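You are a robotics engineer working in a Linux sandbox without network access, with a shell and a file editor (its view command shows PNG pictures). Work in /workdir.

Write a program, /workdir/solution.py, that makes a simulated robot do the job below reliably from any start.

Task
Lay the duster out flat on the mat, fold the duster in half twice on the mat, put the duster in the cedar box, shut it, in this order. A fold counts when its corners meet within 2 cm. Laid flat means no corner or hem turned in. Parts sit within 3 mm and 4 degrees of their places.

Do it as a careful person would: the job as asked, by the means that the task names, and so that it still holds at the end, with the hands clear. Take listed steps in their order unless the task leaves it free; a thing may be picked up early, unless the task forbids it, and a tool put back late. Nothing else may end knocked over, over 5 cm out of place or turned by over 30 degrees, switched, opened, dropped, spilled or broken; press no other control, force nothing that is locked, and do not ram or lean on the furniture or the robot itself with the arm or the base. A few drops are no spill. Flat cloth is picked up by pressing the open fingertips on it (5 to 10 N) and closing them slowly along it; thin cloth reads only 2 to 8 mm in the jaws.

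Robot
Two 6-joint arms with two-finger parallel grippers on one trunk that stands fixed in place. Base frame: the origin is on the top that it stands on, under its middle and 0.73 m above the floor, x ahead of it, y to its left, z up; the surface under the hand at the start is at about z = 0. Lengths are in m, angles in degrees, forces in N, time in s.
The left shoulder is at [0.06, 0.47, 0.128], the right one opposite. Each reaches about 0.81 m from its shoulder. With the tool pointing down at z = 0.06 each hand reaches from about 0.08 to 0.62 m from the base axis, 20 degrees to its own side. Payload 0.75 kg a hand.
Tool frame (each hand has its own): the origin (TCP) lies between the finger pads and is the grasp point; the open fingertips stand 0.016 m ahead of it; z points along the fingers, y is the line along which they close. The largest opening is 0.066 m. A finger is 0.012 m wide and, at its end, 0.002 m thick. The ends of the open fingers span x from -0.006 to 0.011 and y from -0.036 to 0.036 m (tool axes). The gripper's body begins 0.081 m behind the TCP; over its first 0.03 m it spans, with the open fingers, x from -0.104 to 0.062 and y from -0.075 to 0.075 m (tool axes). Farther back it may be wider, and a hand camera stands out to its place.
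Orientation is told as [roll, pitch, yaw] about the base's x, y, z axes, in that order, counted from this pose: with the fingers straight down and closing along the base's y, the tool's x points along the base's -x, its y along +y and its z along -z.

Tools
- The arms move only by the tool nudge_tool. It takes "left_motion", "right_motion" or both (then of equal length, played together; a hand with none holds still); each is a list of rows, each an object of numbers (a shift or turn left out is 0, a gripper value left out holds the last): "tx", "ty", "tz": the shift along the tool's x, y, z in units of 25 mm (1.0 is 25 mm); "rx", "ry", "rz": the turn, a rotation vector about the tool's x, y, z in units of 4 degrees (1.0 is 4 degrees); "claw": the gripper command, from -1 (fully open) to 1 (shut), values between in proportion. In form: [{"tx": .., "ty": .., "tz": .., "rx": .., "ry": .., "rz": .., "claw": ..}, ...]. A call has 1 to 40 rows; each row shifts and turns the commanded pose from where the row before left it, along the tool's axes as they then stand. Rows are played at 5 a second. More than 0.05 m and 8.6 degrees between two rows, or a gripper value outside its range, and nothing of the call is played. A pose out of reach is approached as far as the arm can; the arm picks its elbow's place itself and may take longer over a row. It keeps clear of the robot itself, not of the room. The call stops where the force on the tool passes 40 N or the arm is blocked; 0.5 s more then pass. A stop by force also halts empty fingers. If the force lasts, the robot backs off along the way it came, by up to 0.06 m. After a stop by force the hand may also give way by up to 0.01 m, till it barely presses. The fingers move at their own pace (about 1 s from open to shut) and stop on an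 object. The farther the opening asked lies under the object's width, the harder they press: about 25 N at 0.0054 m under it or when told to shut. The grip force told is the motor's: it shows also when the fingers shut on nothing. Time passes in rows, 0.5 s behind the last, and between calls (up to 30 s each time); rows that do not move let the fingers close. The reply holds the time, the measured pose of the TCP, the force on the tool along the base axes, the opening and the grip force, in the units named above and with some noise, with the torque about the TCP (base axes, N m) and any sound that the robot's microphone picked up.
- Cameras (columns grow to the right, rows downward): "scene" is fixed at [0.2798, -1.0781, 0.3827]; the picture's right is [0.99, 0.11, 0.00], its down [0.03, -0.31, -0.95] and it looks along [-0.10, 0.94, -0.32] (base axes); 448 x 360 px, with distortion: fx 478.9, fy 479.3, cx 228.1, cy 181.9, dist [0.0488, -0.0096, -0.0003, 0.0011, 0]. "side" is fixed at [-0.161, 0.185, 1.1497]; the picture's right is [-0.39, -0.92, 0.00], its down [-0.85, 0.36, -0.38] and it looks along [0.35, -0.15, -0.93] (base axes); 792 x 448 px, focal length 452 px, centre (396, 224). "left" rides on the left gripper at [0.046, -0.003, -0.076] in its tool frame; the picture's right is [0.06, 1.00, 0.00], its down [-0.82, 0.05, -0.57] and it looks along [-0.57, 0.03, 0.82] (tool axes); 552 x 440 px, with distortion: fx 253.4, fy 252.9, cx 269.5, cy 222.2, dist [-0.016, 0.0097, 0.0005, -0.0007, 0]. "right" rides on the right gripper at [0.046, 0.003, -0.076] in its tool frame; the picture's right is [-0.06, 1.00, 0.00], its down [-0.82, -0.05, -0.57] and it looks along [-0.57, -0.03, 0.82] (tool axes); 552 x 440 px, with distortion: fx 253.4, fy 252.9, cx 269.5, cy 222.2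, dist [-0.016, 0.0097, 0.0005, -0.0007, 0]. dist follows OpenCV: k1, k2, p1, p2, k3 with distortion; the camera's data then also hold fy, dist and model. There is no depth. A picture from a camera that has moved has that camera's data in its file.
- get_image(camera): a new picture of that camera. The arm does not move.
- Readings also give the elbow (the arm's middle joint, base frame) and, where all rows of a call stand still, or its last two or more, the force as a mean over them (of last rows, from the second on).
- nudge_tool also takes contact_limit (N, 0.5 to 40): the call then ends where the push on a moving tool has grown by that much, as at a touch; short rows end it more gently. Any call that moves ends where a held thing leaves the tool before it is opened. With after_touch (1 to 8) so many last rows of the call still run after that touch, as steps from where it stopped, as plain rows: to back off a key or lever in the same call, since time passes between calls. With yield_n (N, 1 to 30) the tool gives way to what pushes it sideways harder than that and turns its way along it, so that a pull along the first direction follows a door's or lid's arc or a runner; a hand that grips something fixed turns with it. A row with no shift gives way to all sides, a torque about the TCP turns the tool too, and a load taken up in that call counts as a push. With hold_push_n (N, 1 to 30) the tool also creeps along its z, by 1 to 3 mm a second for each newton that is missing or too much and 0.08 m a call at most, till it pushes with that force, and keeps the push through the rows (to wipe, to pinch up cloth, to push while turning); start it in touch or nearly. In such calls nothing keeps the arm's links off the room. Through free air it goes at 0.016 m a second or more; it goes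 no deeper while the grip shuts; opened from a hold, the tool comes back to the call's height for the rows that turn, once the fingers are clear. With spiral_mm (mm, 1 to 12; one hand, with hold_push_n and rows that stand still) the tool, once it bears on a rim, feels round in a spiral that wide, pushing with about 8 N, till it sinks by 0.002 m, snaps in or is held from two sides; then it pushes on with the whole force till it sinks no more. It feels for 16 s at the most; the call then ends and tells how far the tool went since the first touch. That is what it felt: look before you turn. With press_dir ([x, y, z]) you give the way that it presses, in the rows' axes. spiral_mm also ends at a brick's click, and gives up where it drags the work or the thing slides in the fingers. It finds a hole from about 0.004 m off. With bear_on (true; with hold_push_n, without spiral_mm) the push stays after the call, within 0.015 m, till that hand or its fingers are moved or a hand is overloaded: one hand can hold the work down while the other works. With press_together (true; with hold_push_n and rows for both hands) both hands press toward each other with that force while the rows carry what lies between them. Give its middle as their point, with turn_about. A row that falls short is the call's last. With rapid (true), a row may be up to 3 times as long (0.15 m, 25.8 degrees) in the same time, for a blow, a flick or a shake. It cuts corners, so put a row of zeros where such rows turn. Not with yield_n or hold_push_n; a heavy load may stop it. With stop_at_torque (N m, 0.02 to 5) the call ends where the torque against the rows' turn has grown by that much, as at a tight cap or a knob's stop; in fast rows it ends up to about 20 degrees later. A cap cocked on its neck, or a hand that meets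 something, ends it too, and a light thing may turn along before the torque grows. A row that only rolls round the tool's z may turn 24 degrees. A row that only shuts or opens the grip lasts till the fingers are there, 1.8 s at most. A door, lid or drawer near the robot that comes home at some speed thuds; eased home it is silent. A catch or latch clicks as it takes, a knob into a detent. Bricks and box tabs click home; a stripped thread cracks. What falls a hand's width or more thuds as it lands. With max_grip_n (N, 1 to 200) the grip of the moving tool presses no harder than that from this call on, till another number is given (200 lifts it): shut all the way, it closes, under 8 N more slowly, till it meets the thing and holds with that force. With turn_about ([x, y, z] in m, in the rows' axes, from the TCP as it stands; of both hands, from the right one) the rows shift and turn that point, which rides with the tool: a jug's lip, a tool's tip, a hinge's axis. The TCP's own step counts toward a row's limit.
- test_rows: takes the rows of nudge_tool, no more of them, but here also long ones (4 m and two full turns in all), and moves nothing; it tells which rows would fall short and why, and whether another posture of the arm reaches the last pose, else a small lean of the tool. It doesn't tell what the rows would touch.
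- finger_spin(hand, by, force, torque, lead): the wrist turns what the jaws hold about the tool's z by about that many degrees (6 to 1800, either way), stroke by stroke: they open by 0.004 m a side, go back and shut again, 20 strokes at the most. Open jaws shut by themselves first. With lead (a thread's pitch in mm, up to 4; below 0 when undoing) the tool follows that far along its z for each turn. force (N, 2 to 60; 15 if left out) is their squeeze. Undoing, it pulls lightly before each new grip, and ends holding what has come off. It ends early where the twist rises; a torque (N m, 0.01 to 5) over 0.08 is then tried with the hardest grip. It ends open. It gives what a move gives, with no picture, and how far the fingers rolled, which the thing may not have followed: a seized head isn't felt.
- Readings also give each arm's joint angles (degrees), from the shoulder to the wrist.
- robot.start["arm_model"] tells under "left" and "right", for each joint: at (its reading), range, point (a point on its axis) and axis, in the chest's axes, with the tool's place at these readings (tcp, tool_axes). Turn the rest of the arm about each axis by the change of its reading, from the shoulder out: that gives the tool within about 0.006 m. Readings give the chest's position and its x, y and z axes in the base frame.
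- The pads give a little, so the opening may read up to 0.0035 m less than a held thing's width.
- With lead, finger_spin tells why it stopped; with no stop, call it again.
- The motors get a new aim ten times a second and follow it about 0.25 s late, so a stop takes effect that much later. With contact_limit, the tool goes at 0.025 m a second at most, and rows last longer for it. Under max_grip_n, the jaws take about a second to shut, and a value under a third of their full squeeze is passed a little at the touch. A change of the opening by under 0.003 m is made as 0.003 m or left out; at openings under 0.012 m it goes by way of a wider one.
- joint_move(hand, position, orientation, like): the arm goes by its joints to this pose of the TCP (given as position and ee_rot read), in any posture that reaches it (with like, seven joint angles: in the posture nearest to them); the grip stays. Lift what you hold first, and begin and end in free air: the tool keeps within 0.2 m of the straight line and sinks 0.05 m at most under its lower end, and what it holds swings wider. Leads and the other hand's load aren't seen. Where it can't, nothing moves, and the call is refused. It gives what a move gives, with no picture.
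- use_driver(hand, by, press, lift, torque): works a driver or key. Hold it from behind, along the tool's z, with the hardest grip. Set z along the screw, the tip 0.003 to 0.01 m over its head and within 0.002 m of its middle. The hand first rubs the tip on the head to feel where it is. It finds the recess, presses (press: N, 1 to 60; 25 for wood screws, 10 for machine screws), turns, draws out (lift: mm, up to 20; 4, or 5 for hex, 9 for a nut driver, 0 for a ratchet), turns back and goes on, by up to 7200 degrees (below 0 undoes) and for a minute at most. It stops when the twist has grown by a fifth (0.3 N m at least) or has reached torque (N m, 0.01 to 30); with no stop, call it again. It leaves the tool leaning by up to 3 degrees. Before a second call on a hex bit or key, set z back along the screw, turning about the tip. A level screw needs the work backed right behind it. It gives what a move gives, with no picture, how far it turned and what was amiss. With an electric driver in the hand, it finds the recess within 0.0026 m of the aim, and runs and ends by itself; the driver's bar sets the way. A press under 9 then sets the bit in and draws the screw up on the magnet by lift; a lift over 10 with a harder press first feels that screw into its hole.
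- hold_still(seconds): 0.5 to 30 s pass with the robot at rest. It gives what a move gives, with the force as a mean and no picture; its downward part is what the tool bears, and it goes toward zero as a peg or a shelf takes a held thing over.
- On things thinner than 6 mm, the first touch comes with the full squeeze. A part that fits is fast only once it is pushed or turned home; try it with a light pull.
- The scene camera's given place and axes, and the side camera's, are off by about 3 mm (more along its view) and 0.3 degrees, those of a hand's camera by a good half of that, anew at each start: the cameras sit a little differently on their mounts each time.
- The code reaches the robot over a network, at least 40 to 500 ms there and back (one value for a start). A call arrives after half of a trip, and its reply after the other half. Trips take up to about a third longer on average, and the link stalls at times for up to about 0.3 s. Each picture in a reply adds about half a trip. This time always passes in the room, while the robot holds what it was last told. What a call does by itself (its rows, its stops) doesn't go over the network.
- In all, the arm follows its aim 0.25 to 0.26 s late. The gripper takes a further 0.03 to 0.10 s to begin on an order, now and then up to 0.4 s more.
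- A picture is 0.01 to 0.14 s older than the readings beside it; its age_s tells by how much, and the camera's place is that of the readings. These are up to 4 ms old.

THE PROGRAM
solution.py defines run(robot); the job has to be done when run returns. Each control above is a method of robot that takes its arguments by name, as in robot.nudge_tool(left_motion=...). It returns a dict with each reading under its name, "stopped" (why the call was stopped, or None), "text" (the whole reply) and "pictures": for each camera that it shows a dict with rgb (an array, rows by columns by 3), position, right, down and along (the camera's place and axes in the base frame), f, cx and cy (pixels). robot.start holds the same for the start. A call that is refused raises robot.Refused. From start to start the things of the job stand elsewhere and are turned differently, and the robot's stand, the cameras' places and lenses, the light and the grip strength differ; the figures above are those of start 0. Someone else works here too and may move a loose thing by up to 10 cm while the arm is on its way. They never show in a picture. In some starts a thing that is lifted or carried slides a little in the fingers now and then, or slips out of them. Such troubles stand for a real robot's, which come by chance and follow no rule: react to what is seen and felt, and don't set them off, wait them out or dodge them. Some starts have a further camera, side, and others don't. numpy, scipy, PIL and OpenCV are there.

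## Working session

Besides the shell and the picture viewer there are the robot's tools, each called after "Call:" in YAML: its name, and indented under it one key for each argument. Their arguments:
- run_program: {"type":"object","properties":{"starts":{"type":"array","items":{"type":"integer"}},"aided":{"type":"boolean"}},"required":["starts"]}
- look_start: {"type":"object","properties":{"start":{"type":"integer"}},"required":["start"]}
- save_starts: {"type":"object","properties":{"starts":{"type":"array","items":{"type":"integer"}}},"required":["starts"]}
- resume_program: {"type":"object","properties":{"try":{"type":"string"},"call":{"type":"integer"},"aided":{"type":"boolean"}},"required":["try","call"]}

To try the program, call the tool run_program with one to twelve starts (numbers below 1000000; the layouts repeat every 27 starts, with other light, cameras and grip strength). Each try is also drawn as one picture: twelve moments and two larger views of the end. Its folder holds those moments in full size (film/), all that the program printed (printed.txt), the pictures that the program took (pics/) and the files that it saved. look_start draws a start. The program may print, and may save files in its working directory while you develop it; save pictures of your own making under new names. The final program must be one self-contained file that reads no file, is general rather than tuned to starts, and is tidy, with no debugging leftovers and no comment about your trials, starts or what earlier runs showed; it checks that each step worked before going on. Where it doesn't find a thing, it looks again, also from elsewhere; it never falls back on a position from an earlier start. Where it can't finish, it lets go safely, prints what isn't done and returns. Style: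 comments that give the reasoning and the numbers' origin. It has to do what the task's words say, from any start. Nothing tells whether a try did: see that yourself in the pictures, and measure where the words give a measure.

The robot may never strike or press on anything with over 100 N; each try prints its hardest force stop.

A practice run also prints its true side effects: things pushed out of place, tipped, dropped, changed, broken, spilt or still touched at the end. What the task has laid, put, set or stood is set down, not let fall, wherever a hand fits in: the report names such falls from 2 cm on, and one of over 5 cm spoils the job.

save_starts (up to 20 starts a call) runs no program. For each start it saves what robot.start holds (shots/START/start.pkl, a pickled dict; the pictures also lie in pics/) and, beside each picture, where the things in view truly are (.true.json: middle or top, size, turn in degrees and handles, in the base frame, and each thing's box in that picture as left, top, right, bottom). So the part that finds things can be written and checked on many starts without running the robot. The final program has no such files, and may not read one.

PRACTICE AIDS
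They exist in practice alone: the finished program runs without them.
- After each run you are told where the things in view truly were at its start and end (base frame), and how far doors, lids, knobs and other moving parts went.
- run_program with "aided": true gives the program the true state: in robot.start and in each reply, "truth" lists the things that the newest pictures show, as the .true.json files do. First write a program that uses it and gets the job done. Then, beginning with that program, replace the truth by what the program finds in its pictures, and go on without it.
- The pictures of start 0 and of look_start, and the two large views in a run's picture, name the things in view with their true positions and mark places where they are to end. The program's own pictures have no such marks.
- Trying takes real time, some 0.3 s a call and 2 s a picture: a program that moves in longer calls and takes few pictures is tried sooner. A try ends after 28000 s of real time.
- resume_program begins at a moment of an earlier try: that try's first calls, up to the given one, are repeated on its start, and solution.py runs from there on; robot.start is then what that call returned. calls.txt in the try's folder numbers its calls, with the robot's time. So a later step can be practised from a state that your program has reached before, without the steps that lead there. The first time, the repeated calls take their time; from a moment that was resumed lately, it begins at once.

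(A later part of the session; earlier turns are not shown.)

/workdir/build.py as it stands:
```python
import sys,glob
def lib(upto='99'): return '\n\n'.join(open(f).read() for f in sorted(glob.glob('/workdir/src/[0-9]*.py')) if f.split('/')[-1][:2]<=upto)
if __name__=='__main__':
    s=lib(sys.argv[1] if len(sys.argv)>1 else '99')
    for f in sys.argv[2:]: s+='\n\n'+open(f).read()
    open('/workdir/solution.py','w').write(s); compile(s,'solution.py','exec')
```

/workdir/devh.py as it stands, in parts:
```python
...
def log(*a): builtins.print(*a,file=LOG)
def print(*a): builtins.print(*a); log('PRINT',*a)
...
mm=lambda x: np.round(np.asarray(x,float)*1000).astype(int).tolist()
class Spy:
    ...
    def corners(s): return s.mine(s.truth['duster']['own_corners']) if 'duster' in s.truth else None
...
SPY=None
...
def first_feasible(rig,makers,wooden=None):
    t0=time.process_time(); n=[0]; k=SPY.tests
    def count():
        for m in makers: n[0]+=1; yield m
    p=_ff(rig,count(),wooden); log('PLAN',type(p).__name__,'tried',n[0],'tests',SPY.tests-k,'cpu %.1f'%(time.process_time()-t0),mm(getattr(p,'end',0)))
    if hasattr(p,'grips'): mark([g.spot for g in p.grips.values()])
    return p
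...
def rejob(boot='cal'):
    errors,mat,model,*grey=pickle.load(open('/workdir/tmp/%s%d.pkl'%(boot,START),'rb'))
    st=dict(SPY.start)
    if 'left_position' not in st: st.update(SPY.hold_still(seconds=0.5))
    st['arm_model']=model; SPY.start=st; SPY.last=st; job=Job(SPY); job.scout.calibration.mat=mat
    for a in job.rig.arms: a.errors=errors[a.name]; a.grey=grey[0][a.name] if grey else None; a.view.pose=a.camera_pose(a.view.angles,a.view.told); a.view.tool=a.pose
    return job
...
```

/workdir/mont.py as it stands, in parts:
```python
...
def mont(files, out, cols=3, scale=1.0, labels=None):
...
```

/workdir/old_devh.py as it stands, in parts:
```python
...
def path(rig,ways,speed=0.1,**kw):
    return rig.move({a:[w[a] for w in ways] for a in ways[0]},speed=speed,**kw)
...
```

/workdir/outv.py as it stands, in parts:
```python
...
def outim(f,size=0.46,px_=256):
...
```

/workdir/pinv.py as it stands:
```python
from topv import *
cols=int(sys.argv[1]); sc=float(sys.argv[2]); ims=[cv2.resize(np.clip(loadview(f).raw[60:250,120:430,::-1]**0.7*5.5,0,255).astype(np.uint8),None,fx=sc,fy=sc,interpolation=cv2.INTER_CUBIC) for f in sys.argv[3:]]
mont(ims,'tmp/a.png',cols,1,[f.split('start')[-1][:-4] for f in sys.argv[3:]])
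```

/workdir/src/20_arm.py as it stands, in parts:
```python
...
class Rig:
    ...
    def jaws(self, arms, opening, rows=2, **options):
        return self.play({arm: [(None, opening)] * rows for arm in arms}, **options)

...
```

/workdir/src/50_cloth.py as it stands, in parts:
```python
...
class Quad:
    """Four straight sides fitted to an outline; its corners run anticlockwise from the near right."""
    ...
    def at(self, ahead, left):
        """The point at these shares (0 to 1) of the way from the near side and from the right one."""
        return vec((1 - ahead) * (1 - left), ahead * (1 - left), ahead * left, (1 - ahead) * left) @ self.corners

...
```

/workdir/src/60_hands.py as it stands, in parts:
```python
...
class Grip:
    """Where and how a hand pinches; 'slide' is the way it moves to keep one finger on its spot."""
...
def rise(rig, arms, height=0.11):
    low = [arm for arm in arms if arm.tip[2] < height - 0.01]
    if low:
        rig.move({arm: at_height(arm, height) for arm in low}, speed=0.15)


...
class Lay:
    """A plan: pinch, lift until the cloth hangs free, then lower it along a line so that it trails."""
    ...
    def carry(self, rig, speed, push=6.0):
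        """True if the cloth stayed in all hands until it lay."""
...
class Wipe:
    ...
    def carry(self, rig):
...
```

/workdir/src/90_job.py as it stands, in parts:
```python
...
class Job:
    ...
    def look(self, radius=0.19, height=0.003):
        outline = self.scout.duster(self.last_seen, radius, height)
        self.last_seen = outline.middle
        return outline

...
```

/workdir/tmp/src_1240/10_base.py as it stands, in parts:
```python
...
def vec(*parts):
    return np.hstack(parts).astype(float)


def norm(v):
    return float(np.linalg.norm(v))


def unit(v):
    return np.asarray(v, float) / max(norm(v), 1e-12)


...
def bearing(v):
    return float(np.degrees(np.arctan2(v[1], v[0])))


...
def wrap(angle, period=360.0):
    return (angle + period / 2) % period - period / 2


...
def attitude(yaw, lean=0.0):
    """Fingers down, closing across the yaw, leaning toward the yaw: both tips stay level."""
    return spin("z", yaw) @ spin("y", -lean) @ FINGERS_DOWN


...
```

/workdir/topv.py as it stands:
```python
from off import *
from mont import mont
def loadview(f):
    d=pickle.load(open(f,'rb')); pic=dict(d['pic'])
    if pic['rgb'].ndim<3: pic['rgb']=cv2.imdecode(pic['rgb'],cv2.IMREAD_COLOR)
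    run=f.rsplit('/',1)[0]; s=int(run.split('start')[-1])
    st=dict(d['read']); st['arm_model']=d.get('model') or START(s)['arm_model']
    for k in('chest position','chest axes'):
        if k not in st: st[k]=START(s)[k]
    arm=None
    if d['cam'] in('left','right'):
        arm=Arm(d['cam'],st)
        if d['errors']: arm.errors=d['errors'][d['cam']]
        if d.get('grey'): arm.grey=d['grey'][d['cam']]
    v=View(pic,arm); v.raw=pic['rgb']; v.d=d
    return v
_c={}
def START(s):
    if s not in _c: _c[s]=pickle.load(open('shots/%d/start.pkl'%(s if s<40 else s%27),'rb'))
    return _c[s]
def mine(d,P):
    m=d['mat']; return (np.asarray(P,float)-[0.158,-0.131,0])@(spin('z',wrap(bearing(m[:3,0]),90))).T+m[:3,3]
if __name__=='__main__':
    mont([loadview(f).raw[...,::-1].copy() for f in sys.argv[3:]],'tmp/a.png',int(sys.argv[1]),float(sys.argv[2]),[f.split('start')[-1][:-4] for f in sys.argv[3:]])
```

```bash
cd /workdir && for r in 029 030 031 032 033 034 035 036 037 038 039 040 041 045 046; do echo == $r; grep -hE "GAPS|true sides" runs/${r}_start0/log.txt runs/${r}_start0/printed.txt 2>/dev/null| cut -c1-160 | tail -4; done; tail -12 runs/046_start0/log.txt | cut -c1-200; python3 - <<'EOF'
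import pickle,glob
f=sorted(glob.glob('/workdir/runs/049_start17/look*.pkl'))[-1]
d=pickle.load(open(f,'rb'))
for k,v in d['truth'].items(): print(k,v)
EOF
```

```text
== 029
== 030
== 031
== 032
== 033
== 034
== 035
== 036
GAPS 0-1 [10.0, 13.0, -1.0] 3-2 [-4.0, 2.0, 1.0] 0-3 [14.0, -2.0, -1.0] 1-2 [0.0, -13.0, 1.0] top 0.025
GAPS 0-1 [-109.0, 151.0, 18.0] 3-2 [67.0, 111.0, 33.0] 0-3 [-30.0, -15.0, -34.0] 1-2 [146.0, -55.0, -19.0] top 0.069
GAPS 0-1 [-110.0, 152.0, 17.0] 3-2 [46.0, 99.0, 28.0] 0-3 [-20.0, -8.0, -22.0] 1-2 [136.0, -61.0, -11.0] top 0.07
GAPS 0-1 [-25.0, 56.0, 17.0] 3-2 [47.0, 43.0, 40.0] 0-3 [71.0, -57.0, -41.0] 1-2 [143.0, -70.0, -18.0] top 0.085
== 037
GAPS 0-1 [6.0, 24.0, -4.0] 3-2 [-18.0, -17.0, -4.0] 0-3 [20.0, 26.0, -2.0] 1-2 [-4.0, -15.0, -2.0] top 0.207
GAPS 0-1 [4.0, 22.0, 4.0] 3-2 [-16.0, -19.0, -11.0] 0-3 [17.0, 26.0, 8.0] 1-2 [-3.0, -15.0, -7.0] top 0.228
GAPS 0-1 [14.0, 23.0, 0.0] 3-2 [-26.0, -23.0, -1.0] 0-3 [40.0, 27.0, 0.0] 1-2 [0.0, -19.0, -1.0] top 0.074
GAPS 0-1 [14.0, 23.0, 0.0] 3-2 [-23.0, -20.0, -1.0] 0-3 [37.0, 24.0, 0.0] 1-2 [0.0, -19.0, -1.0] top 0.054
== 038
GAPS 0-1 [23.0, 17.0, -5.0] 3-2 [8.0, 19.0, 30.0] 0-3 [9.0, 9.0, -179.0] 1-2 [-6.0, 11.0, -144.0] top 0.234
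GAPS 0-1 [13.0, 7.0, 2.0] 3-2 [9.0, 2.0, 33.0] 0-3 [-14.0, -79.0, -192.0] 1-2 [-18.0, -84.0, -161.0] top 0.241
GAPS 0-1 [-4.0, 16.0, -5.0] 3-2 [30.0, 23.0, 21.0] 0-3 [131.0, -191.0, 0.0] 1-2 [164.0, -184.0, 26.0] top 0.085
GAPS 0-1 [-4.0, 15.0, -4.0] 3-2 [29.0, 34.0, 0.0] 0-3 [135.0, -194.0, 22.0] 1-2 [167.0, -175.0, 26.0] top 0.08
== 039
GAPS 0-1 [10.0, 15.0, 5.0] 3-2 [-6.0, -5.0, 3.0] 0-3 [25.0, 16.0, 0.0] 1-2 [9.0, -4.0, -2.0] top 0.203
GAPS 0-1 [9.0, 14.0, 4.0] 3-2 [-5.0, -6.0, 3.0] 0-3 [22.0, 16.0, 0.0] 1-2 [8.0, -4.0, -1.0] top 0.214
GAPS 0-1 [7.0, 16.0, -2.0] 3-2 [-19.0, -6.0, -3.0] 0-3 [28.0, 14.0, 0.0] 1-2 [2.0, -8.0, -1.0] top 0.059
GAPS 0-1 [8.0, 16.0, -2.0] 3-2 [-21.0, -7.0, -3.0] 0-3 [31.0, 14.0, 0.0] 1-2 [2.0, -9.0, -1.0] top 0.05
== 040
GAPS 0-1 [8.0, 4.0, -4.0] 3-2 [-4.0, -10.0, -6.0] 0-3 [12.0, 7.0, -1.0] 1-2 [0.0, -7.0, -3.0] top 0.211
GAPS 0-1 [8.0, 3.0, -4.0] 3-2 [-6.0, -19.0, -10.0] 0-3 [14.0, 15.0, 3.0] 1-2 [0.0, -7.0, -3.0] top 0.219
GAPS 0-1 [7.0, 2.0, -3.0] 3-2 [-2.0, -48.0, -3.0] 0-3 [16.0, 48.0, -3.0] 1-2 [7.0, -2.0, -3.0] top 0.057
GAPS 0-1 [9.0, 2.0, -3.0] 3-2 [-2.0, -49.0, -2.0] 0-3 [18.0, 48.0, -3.0] 1-2 [7.0, -3.0, -2.0] top 0.056
== 041
GAPS 0-1 [28.0, 21.0, 8.0] 3-2 [-5.0, 1.0, 1.0] 0-3 [32.0, 11.0, 5.0] 1-2 [-1.0, -9.0, -2.0] top 0.176
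GAPS 0-1 [12.0, 22.0, 5.0] 3-2 [-2.0, 1.0, 1.0] 0-3 [13.0, 14.0, 3.0] 1-2 [-1.0, -7.0, -1.0] top 0.114
GAPS 0-1 [13.0, 22.0, 0.0] 3-2 [-2.0, 1.0, 1.0] 0-3 [15.0, 14.0, -2.0] 1-2 [0.0, -7.0, -1.0] top 0.052
GAPS 0-1 [13.0, 22.0, 0.0] 3-2 [-2.0, 1.0, 1.0] 0-3 [15.0, 14.0, -2.0] 1-2 [0.0, -7.0, -1.0] top 0.052
== 045
== 046
 #44 look 14 scene  ([[0.146, 0.001, 0.04], [0.126, 0.013, 0.045], [0.11, 0.015, 0.051], [0.099, 0.017, 0.055]], 0.13, 0.222)
DIAG HANGS along [ 26.   3. -10. -19.] across [ 11.   5.  -5. -11.] worst 49
W 0.0034
 #45 t349.3 r 18 [0.3071, -0.1917, 0.0234] [44.6, 2.3, 43.7] F [-7.8, -2.1, 3.6] w 0.0034 24.8   
 #46 look 15 scene  ([[0.222, -0.044, 0.001], [0.209, -0.053, 0.002], [0.205, -0.054, 0.002], [0.202, -0.055, 0.005]], 0.27, 0.03)
DIAG DOWN along [ 3.  1. -1. -3.] across [14. -1. -5. -8.] worst 22
 #47 t351.1 r 4 [0.3065, -0.189, 0.0224] [44.3, 2.3, 43.6] F [3.4, 0.2, 0.9] w 0.0195 0.1   
 #48 t352.8 r 5 [0.324, -0.2094, 0.0277] [44.5, 2.5, 43.3] F [-8.7, -2.3, 1.7] w 0.0195 0.1   
 #49 t354.3 r 4 [0.3243, -0.2097, 0.0893] [44.7, 3.6, 43.3] F [0.7, 1.4, -7.5] w 0.0195 0.0   
 #50 t357.0 r 10 [0.2917, -0.1225, 0.1831] [-2.1, 24.1, -3.9] F [-9.0, -9.7, -3.5] w 0.066 0.1   
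 #51 look 16 right  ([[0.222, -0.044, 0.001], [0.209, -0.053, 0.002], [0.205, -0.054, 0.002], [0.203, -0.055, 0.005]], 0.27, 0.024)
DIAG LIES along [ 3.  1. -2. -2.] across [14. -2. -5. -7.] worst 21
duster {'name': 'duster', 'centre': [0.288, 0.208, 0.026], 'corners': [[0.222, 0.284, 0.026], [0.224, 0.13, 0.023], [0.362, 0.149, 0.018], [0.347, 0.264, 0.046]], 'top_z': 0.049, 'own_corners': [[0.224, 0.13, 0.023], [0.244, 0.124, 0.019], [0.226, 0.149, 0.018], [0.215, 0.173, 0.018]], 'lies_open': 0.27}
mat {'name': 'mat', 'top': [0.158, -0.131, 0.0], 'size': [0.4, 0.4], 'yaw': 90.0}
duster box {'name': 'duster box', 'top': [0.288, 0.204, 0.017], 'size': [0.176, 0.176], 'yaw': -180.0}
cedar lid {'name': 'cedar lid', 'centre': [0.288, 0.203, 0.069], 'size': [0.194, 0.194, 0.032], 'yaw': -90.0, 'tilt': 0, 'foot_top_z': [0.053, 0.085]}
cedar box {'name': 'cedar box', 'centre': [0.288, 0.204, 0.035], 'size': [0.194, 0.194, 0.048], 'yaw': -90.0, 'tilt': 0, 'foot_top_z': [0.011, 0.059]}
cedar box job board {'name': 'cedar box job board', 'centre': [0.183, 0.204, 0.006], 'size': [0.24, 0.45, 0.011], 'yaw': -90.0, 'tilt': 0, 'foot_top_z': [0.0, 0.011]}
shoe dryer leaflet {'name': 'shoe dryer leaflet', 'centre': [0.499, -0.476, -0.207], 'size': [0.42, 0.193, 0.265], 'yaw': -180.0, 'tilt': 0, 'foot_top_z': [-0.34, -0.075]}
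boot studs job board {'name': 'boot studs job board', 'centre': [0.429, 0.029, -0.325], 'size': [0.78, 0.32, 0.029], 'yaw': -90.0, 'tilt': 0, 'foot_top_z': [-0.34, -0.311]}
```

```bash
cd /workdir && cat > tmp/zoom.py <<'EOF'
import sys; sys.path.insert(0,'/workdir')
from outv import *
ims=[];labs=[]
for f in sys.argv[3:]:
    im,lab,o,px=outim(f,float(sys.argv[2]),1590//int(sys.argv[1])); ims.append(im); labs.append(f[5:8]+' '+lab)
mont(ims,'tmp/a.png',int(sys.argv[1]),1,labs)
EOF
python3 tmp/zoom.py 3 0.3 runs/047_start0/out002.pkl runs/048_start0/out002.pkl runs/049_start19/out011.pkl runs/047_start0/out003.pkl runs/048_start0/out003.pkl runs/049_start17/out011.pkl
```

```text
(no output)
```

View /workdir/tmp/a.png

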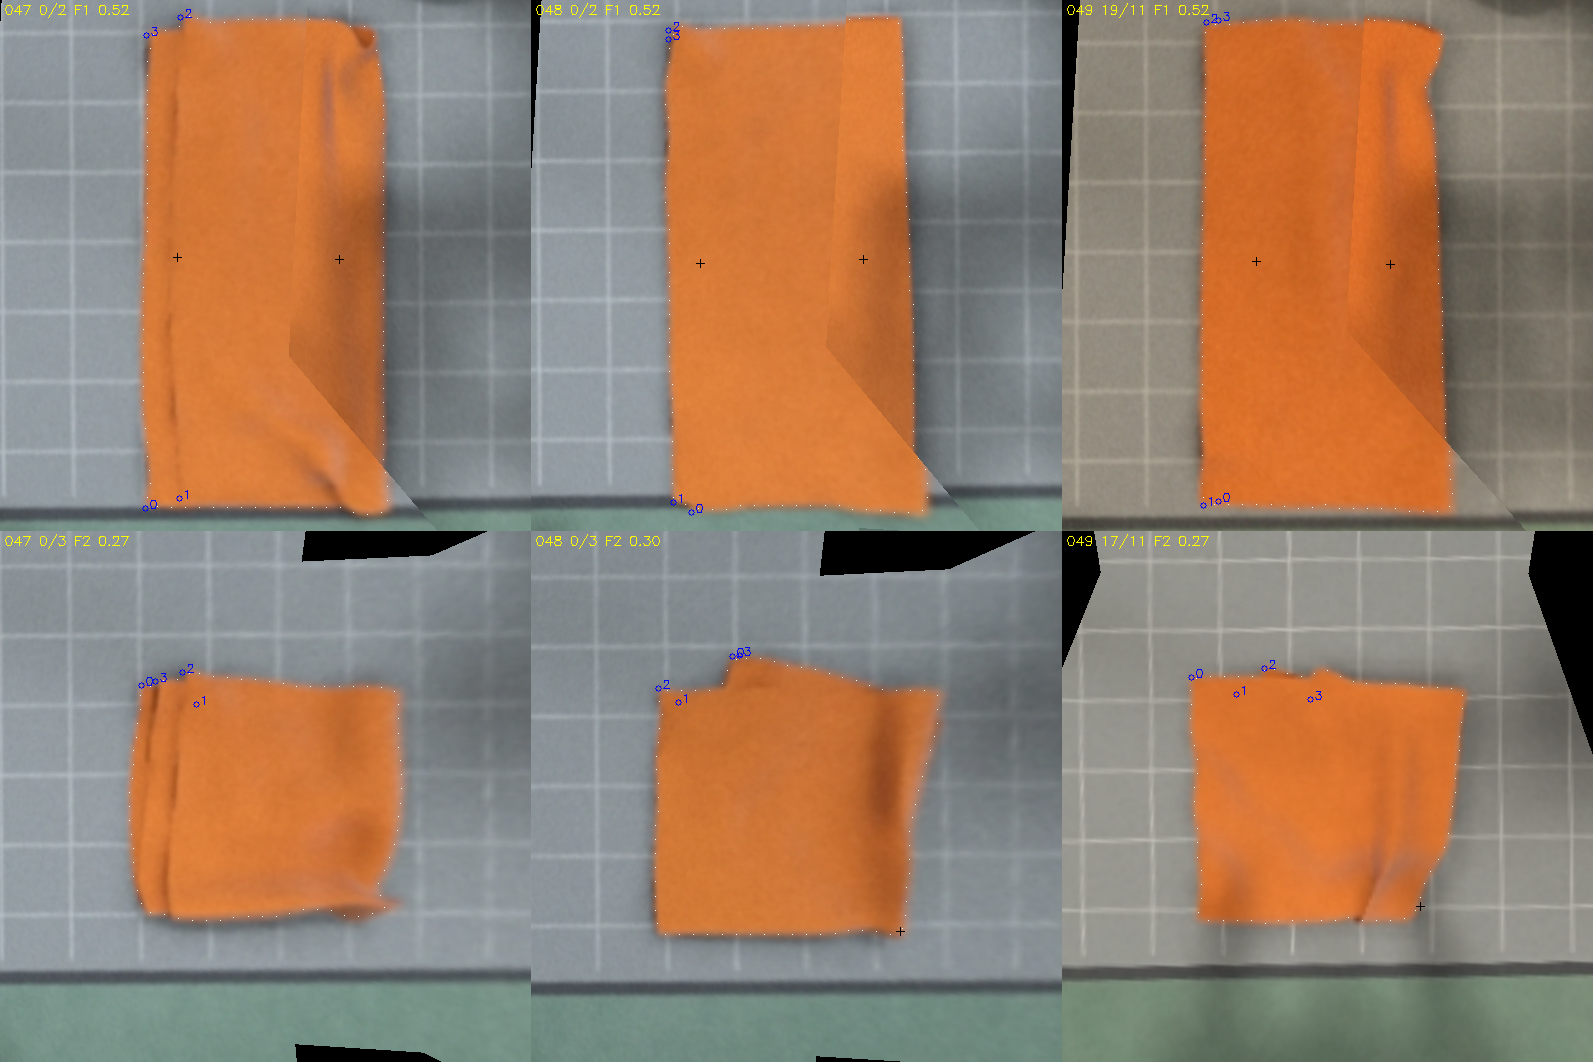

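```bash
cd /workdir && for r in 047 048; do echo == $r; sed -n '/^def first_folds/,/^class Stow/p' runs/${r}_start0/solution.py; tail -25 runs/${r}_start0/solution.py | grep -v "^$" | cut -c1-170; done
```

```text
== 047
def first_folds(rig, flat, place):
    """The hands take the middles of the side hems, turn a quarter and lay the crease to the left."""
    right, left = flat.at(0.5, 0), flat.at(0.5, 1)
    along = unit(left - right)
    bias = 0.004 * across(along)
    spots = left - 0.022 * along + bias, right + 0.022 * along + bias
    for end_y, way, crease, lean in itertools.product((0.095, 0.115, 0.135, 0.075), (0.18, 0.16), (180, 0), (0, 10)):
        grips = {arm: Grip(spot, attitude(bearing(along) + 90 + 90 * side_of(arm), lean))
                 for arm, spot in zip(rig.arms, spots)}
        end = place + vec(0, end_y)
        yield lambda: Lay(grips, 0.044, 0.13, end - vec(0, way), end, wrap(crease - bearing(along)))


def second_folds(rig, strip, place):
    """The hands lean apart to pinch the strip's middle close together, and lay it over forward."""
    hems, crease = strip.at(0.5, 0), strip.at(0.5, 1)
    along = unit(crease - hems)
    middle = hems + 0.064 * along + 0.003 * across(along)
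    for end_y, lean in itertools.product((0.03, 0.0), (38, 42, 46)):
        grips = {arm: Grip(middle + 0.046 * side_of(arm) * along, attitude(bearing(along) + 90 + 90 * side_of(arm), lean))
                 for arm in rig.arms}
        end = place + vec(0.09, end_y)
        yield lambda: Lay(grips, 0.048, 0.13, end - vec(0.175, 0), end, wrap(90 - bearing(along)))


class Stow:
    if 'left_position' not in st: st.update(SPY.hold_still(seconds=0.5))
    st['arm_model']=model; SPY.start=st; SPY.last=st; job=Job(SPY); job.scout.calibration.mat=mat
    for a in job.rig.arms: a.errors=errors[a.name]; a.grey=grey[0][a.name] if grey else None; a.view.pose=a.camera_pose(a.view.angles,a.view.told); a.view.tool=a.pose
    return job
def shot(cam='scene',tag=''):
    SPY.tag=tag; SPY.get_image(camera=cam); SPY.tag=''
_run=run
def main(): _run(SPY)
def run(robot):
    global SPY
    SPY=Spy(robot)
    try: main()
    except Exception: log('CRASH',traceback.format_exc())
    log('END',SPY.now())
def main():
    job=rejob('boot'); sc=job.scout; rig=job.rig
    sc.look_from(rig.right,TP(0.2,-0.2,0.2,110,-10)); sc.look_from(rig.left,TP(0.18,0.18,0.2,-80,15))
    for a in rig.arms:
        P=np.pad(Chart(sc.on_mat(0,0),0.36,0.01).places,((0,0),(0,0),(0,1))); c=sample(a.view.rgb,a.view.project(P))[sight_quality(P,a.view,a.view.pose,a.view.tool)>0]
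        a.grey=np.median(c[c[:,0]<1.2*c[:,2]],0)+3
    job.last_seen=job.place
    q=Quad(job.look()); log('FLAT',q.is_flat(),job.shift_onto_mat(q))
    q=job.fold(q,first_folds,SQUARE,STRIP); q=job.fold(q,second_folds,STRIP,PACKET); job.stow(q); job.shut(); job.withdraw()
== 048
def first_folds(rig, flat, place):
    """The hands take the middles of the side hems, turn a quarter and lay the crease to the left."""
    right, left = flat.at(0.5, 0), flat.at(0.5, 1)
    along = unit(left - right)
    bias = -0.004 * across(along)
    spots = left - 0.022 * along + bias, right + 0.022 * along + bias
    for end_y, way, crease, lean in itertools.product((0.095, 0.115, 0.135, 0.075), (0.18, 0.16), (180, 0), (0, 10)):
        grips = {arm: Grip(spot, attitude(bearing(along) + 90 + 90 * side_of(arm), lean))
                 for arm, spot in zip(rig.arms, spots)}
        end = place + vec(0, end_y)
        yield lambda: Lay(grips, 0.044, 0.13, end - vec(0, way), end, wrap(crease - bearing(along)))


def second_folds(rig, strip, place):
    """The hands lean apart to pinch the strip's middle close together, and lay it over forward."""
    hems, crease = strip.at(0.5, 0), strip.at(0.5, 1)
    along = unit(crease - hems)
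    middle = hems + 0.064 * along + 0.003 * across(along)
    for end_y, lean in itertools.product((0.03, 0.0), (38, 42, 46)):
        grips = {arm: Grip(middle + 0.046 * side_of(arm) * along, attitude(bearing(along) + 90 + 90 * side_of(arm), lean))
                 for arm in rig.arms}
        end = place + vec(0.09, end_y)
        yield lambda: Lay(grips, 0.048, 0.13, end - vec(0.175, 0), end, wrap(90 - bearing(along)))


class Stow:
def pinch(rig,grips,bite):
    fold=SPY.kind[0]=='F'; c0=SPY.corners()
    ok=_pinch(rig,grips,bite)
    if fold and c0 is not None:
        for a in rig.arms: SPY.tag='pinched'; rig.look(a)
        shot(tag='pinched'); c=SPY.corners(); o=np.argsort(c0[:,0]+0.1*c0[:,1])
        log('PINCHED',[(mm((a.tip-vec(g.spot,0))*10),round(np.degrees(np.arcsin(a.pose[2,1])),1)) for a,g in grips.items()],'spots',mm([g.spot for g in grips.values()]),'
    return ok
@patch(Rig,'follow')
def _(old,rig,stages,**k):
    r=old(rig,stages,**k)
    if SPY.kind[0]=='F' and holding(rig.arms) and SPY.corners() is not None:
        shot(tag='held'); c=SPY.corners(); log('HELD',mm([a.tip for a in rig.arms]),mm(c))
    return r
def main():
    job=rejob('boot'); sc=job.scout; rig=job.rig
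    sc.look_from(rig.right,TP(0.2,-0.2,0.2,110,-10)); sc.look_from(rig.left,TP(0.18,0.18,0.2,-80,15))
    for a in rig.arms:
        P=np.pad(Chart(sc.on_mat(0,0),0.36,0.01).places,((0,0),(0,0),(0,1))); c=sample(a.view.rgb,a.view.project(P))[sight_quality(P,a.view,a.view.pose,a.view.tool)>0]
        a.grey=np.median(c[c[:,0]<1.2*c[:,2]],0)+3
    job.last_seen=job.place; Quad.is_folded=lambda *a: True; job.shift_onto_mat=lambda q: vec(0,0)
    q=Quad(job.look()); log('FLAT',q.is_flat(),job.shift_onto_mat(q))
    q=job.fold(q,first_folds,SQUARE,STRIP); q=job.fold(q,second_folds,STRIP,PACKET); job.stow(q); job.shut(); job.withdraw()
```

```bash
cd /workdir && cat > exp.py <<'EOF'
def gaps():
    c=SPY.corners(); return mm([norm(c[i]-c[j]) for i,j in ((0,1),(1,2),(2,3),(3,0),(0,2),(1,3))])
RUN=int(os.getcwd().split('/')[-1][:3])
INSET,BITE,LEANS,PUSH={57:(0.016,0.064,(30,45),9),58:(0.016,0.064,(47,18),9)}[RUN]
def f2(rig,strip,place):
    hems, crease = strip.at(0.5, 0), strip.at(0.5, 1)
    along = unit(crease - hems); b=bearing(along)
    grips={rig.left:Grip(crease-0.02*along,attitude(b+180,LEANS[0])),rig.right:Grip(hems+INSET*along,attitude(b,LEANS[1]))}
    end=place+vec(0.09,0.03)
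    yield lambda: Lay(grips,BITE,0.13,end-vec(0.175,0),end,wrap(90-b))
def main():
    job=rejob(); rig=job.rig; job.last_seen=job.place
    q=Quad(job.look(0.17,0.005)); SPY.kind='F2'
    plan=first_feasible(rig,f2(rig,q,job.place),job.scout.wooden)
    plan.carry(rig,0.12,PUSH); rig.jaws(rig.arms,0.03,rows=4); rise(rig,rig.arms)
    Quad(job.look(0.17,0.005)); log('GAPS',gaps())
EOF
python3 build.py 99 devh.py exp.py
```

```text
(no output)
```

Call:
resume_program:
  try: "049_start19"
  call: 236
  aided: true

```text
start 19: the program ran to its end; ended at 443 s after 27 calls; force stops 0; side effects: none; picture: runs/057_start19/film.png
truly, at the start (base frame, m): duster middle [0.322, -0.495, 0.016], its own corners [[0.39, -0.594, 0.019], [0.312, -0.576, 0.017], [0.273, -0.39, 0.001], [0.407, -0.506, 0.023]], 32% lying open; mat top [0.158, -0.131, 0.0], turned 90.0 degrees; duster box top [0.288, 0.204, 0.017], turned -180.0 degrees; cedar lid middle [0.04, 0.24, 0.027], turned 86.0 degrees; cedar box middle [0.288, 0.204, 0.035], turned -90.0 degrees; cedar box job board middle [0.183, 0.204, 0.006], turned -90.0 degrees
truly, at the end (base frame, m): duster middle [0.253, -0.103, 0.006], its own corners [[0.189, -0.158, 0.001], [0.199, -0.165, 0.001], [0.189, -0.177, 0.002], [0.183, -0.163, 0.001]], 27% lying open; mat top [0.158, -0.131, 0.0], turned 90.0 degrees; duster box top [0.288, 0.204, 0.017], turned -180.0 degrees; cedar lid middle [0.04, 0.24, 0.027], turned 86.0 degrees; cedar box middle [0.288, 0.204, 0.035], turned -90.0 degrees; cedar box job board middle [0.183, 0.204, 0.006], turned -90.0 degrees
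```

Call:
resume_program:
  try: "049_start19"
  call: 236
  aided: true

```text
start 19: the program ran to its end; ended at 399 s after 5 calls; force stops 0; side effects: none; picture: runs/058_start19/film.png
truly, at the start (base frame, m): duster middle [0.322, -0.495, 0.016], its own corners [[0.39, -0.594, 0.019], [0.312, -0.576, 0.017], [0.273, -0.39, 0.001], [0.407, -0.506, 0.023]], 32% lying open; mat top [0.158, -0.131, 0.0], turned 90.0 degrees; duster box top [0.288, 0.204, 0.017], turned -180.0 degrees; cedar lid middle [0.04, 0.24, 0.027], turned 86.0 degrees; cedar box middle [0.288, 0.204, 0.035], turned -90.0 degrees; cedar box job board middle [0.183, 0.204, 0.006], turned -90.0 degrees
truly, at the end (base frame, m): duster middle [0.205, -0.113, 0.003], its own corners [[0.34, -0.172, 0.001], [0.342, -0.181, 0.001], [0.069, -0.178, 0.003], [0.068, -0.171, 0.001]], 49% lying open; mat top [0.158, -0.131, 0.0], turned 90.0 degrees; duster box top [0.288, 0.204, 0.017], turned -180.0 degrees; cedar lid middle [0.04, 0.24, 0.027], turned 86.0 degrees; cedar box middle [0.288, 0.204, 0.035], turned -90.0 degrees; cedar box job board middle [0.183, 0.204, 0.006], turned -90.0 degrees
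```

```bash
cd /workdir; for r in 057 058; do grep -E "^(PLAN|PINCHED|HELD|QUAD|GAPS|CRASH)|short" runs/${r}_start19/log.txt | cut -c1-250; done; python3 pinv.py 2 1.4 runs/05[78]_start19/look*.pkl
```

```text
QUAD 1 start t399 #5 open 0.51 mid [199, -112] sides [272, 141, 279, 125] diag [311, 301] blunt [3, 4, 4, 5] dock [23, 30, 53, 93] stray 7 true sides [9, 273, 7, 272] diag [271, 274] open 0.49 top 0.017
PLAN Lay tried 1 tests 1 cpu 0.1 [302, -115]
PINCHED [([-17, -60, 70], 0.0), ([6, 40, 82], 0.1)] [(0.0056, 8.4), (0.004, 10.7)] spots [[200, -65], [197, -162]] corners [[62, -171], [63, -178], [334, -171], [336, -180]] moved [[30, -9], [36, -14], [-28, -9], [-30, -7]]
HELD [[126, -66, 145], [125, -161, 153]] [0.0048, 0.004] [[142, -163, 24], [140, -171, 31], [126, -173, 30], [127, -160, 25]]
HELD [[297, -64, 16], [297, -158, 14]] [0.0052, 0.0044] [[183, -157, 1], [194, -164, 1], [184, -176, 2], [177, -162, 1]]
QUAD 2 F2 t442 #27 open 0.28 mid [246, -101] sides [145, 132, 140, 150] diag [200, 201] blunt [9, 1, 4, 14] dock [91, 9, 40, 93] stray 11 true sides [12, 16, 15, 8] diag [19, 16] open 0.27 top 0.03
GAPS [12, 16, 15, 8, 19, 16]
QUAD 1 start t399 #5 open 0.51 mid [199, -112] sides [272, 141, 279, 125] diag [311, 301] blunt [3, 3, 4, 4] dock [35, 37, 45, 107] stray 7 true sides [9, 273, 7, 272] diag [271, 274] open 0.49 top 0.017
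PLAN NoneType tried 1 tests 0 cpu 0.1 0
CRASH Traceback (most recent call last):
```

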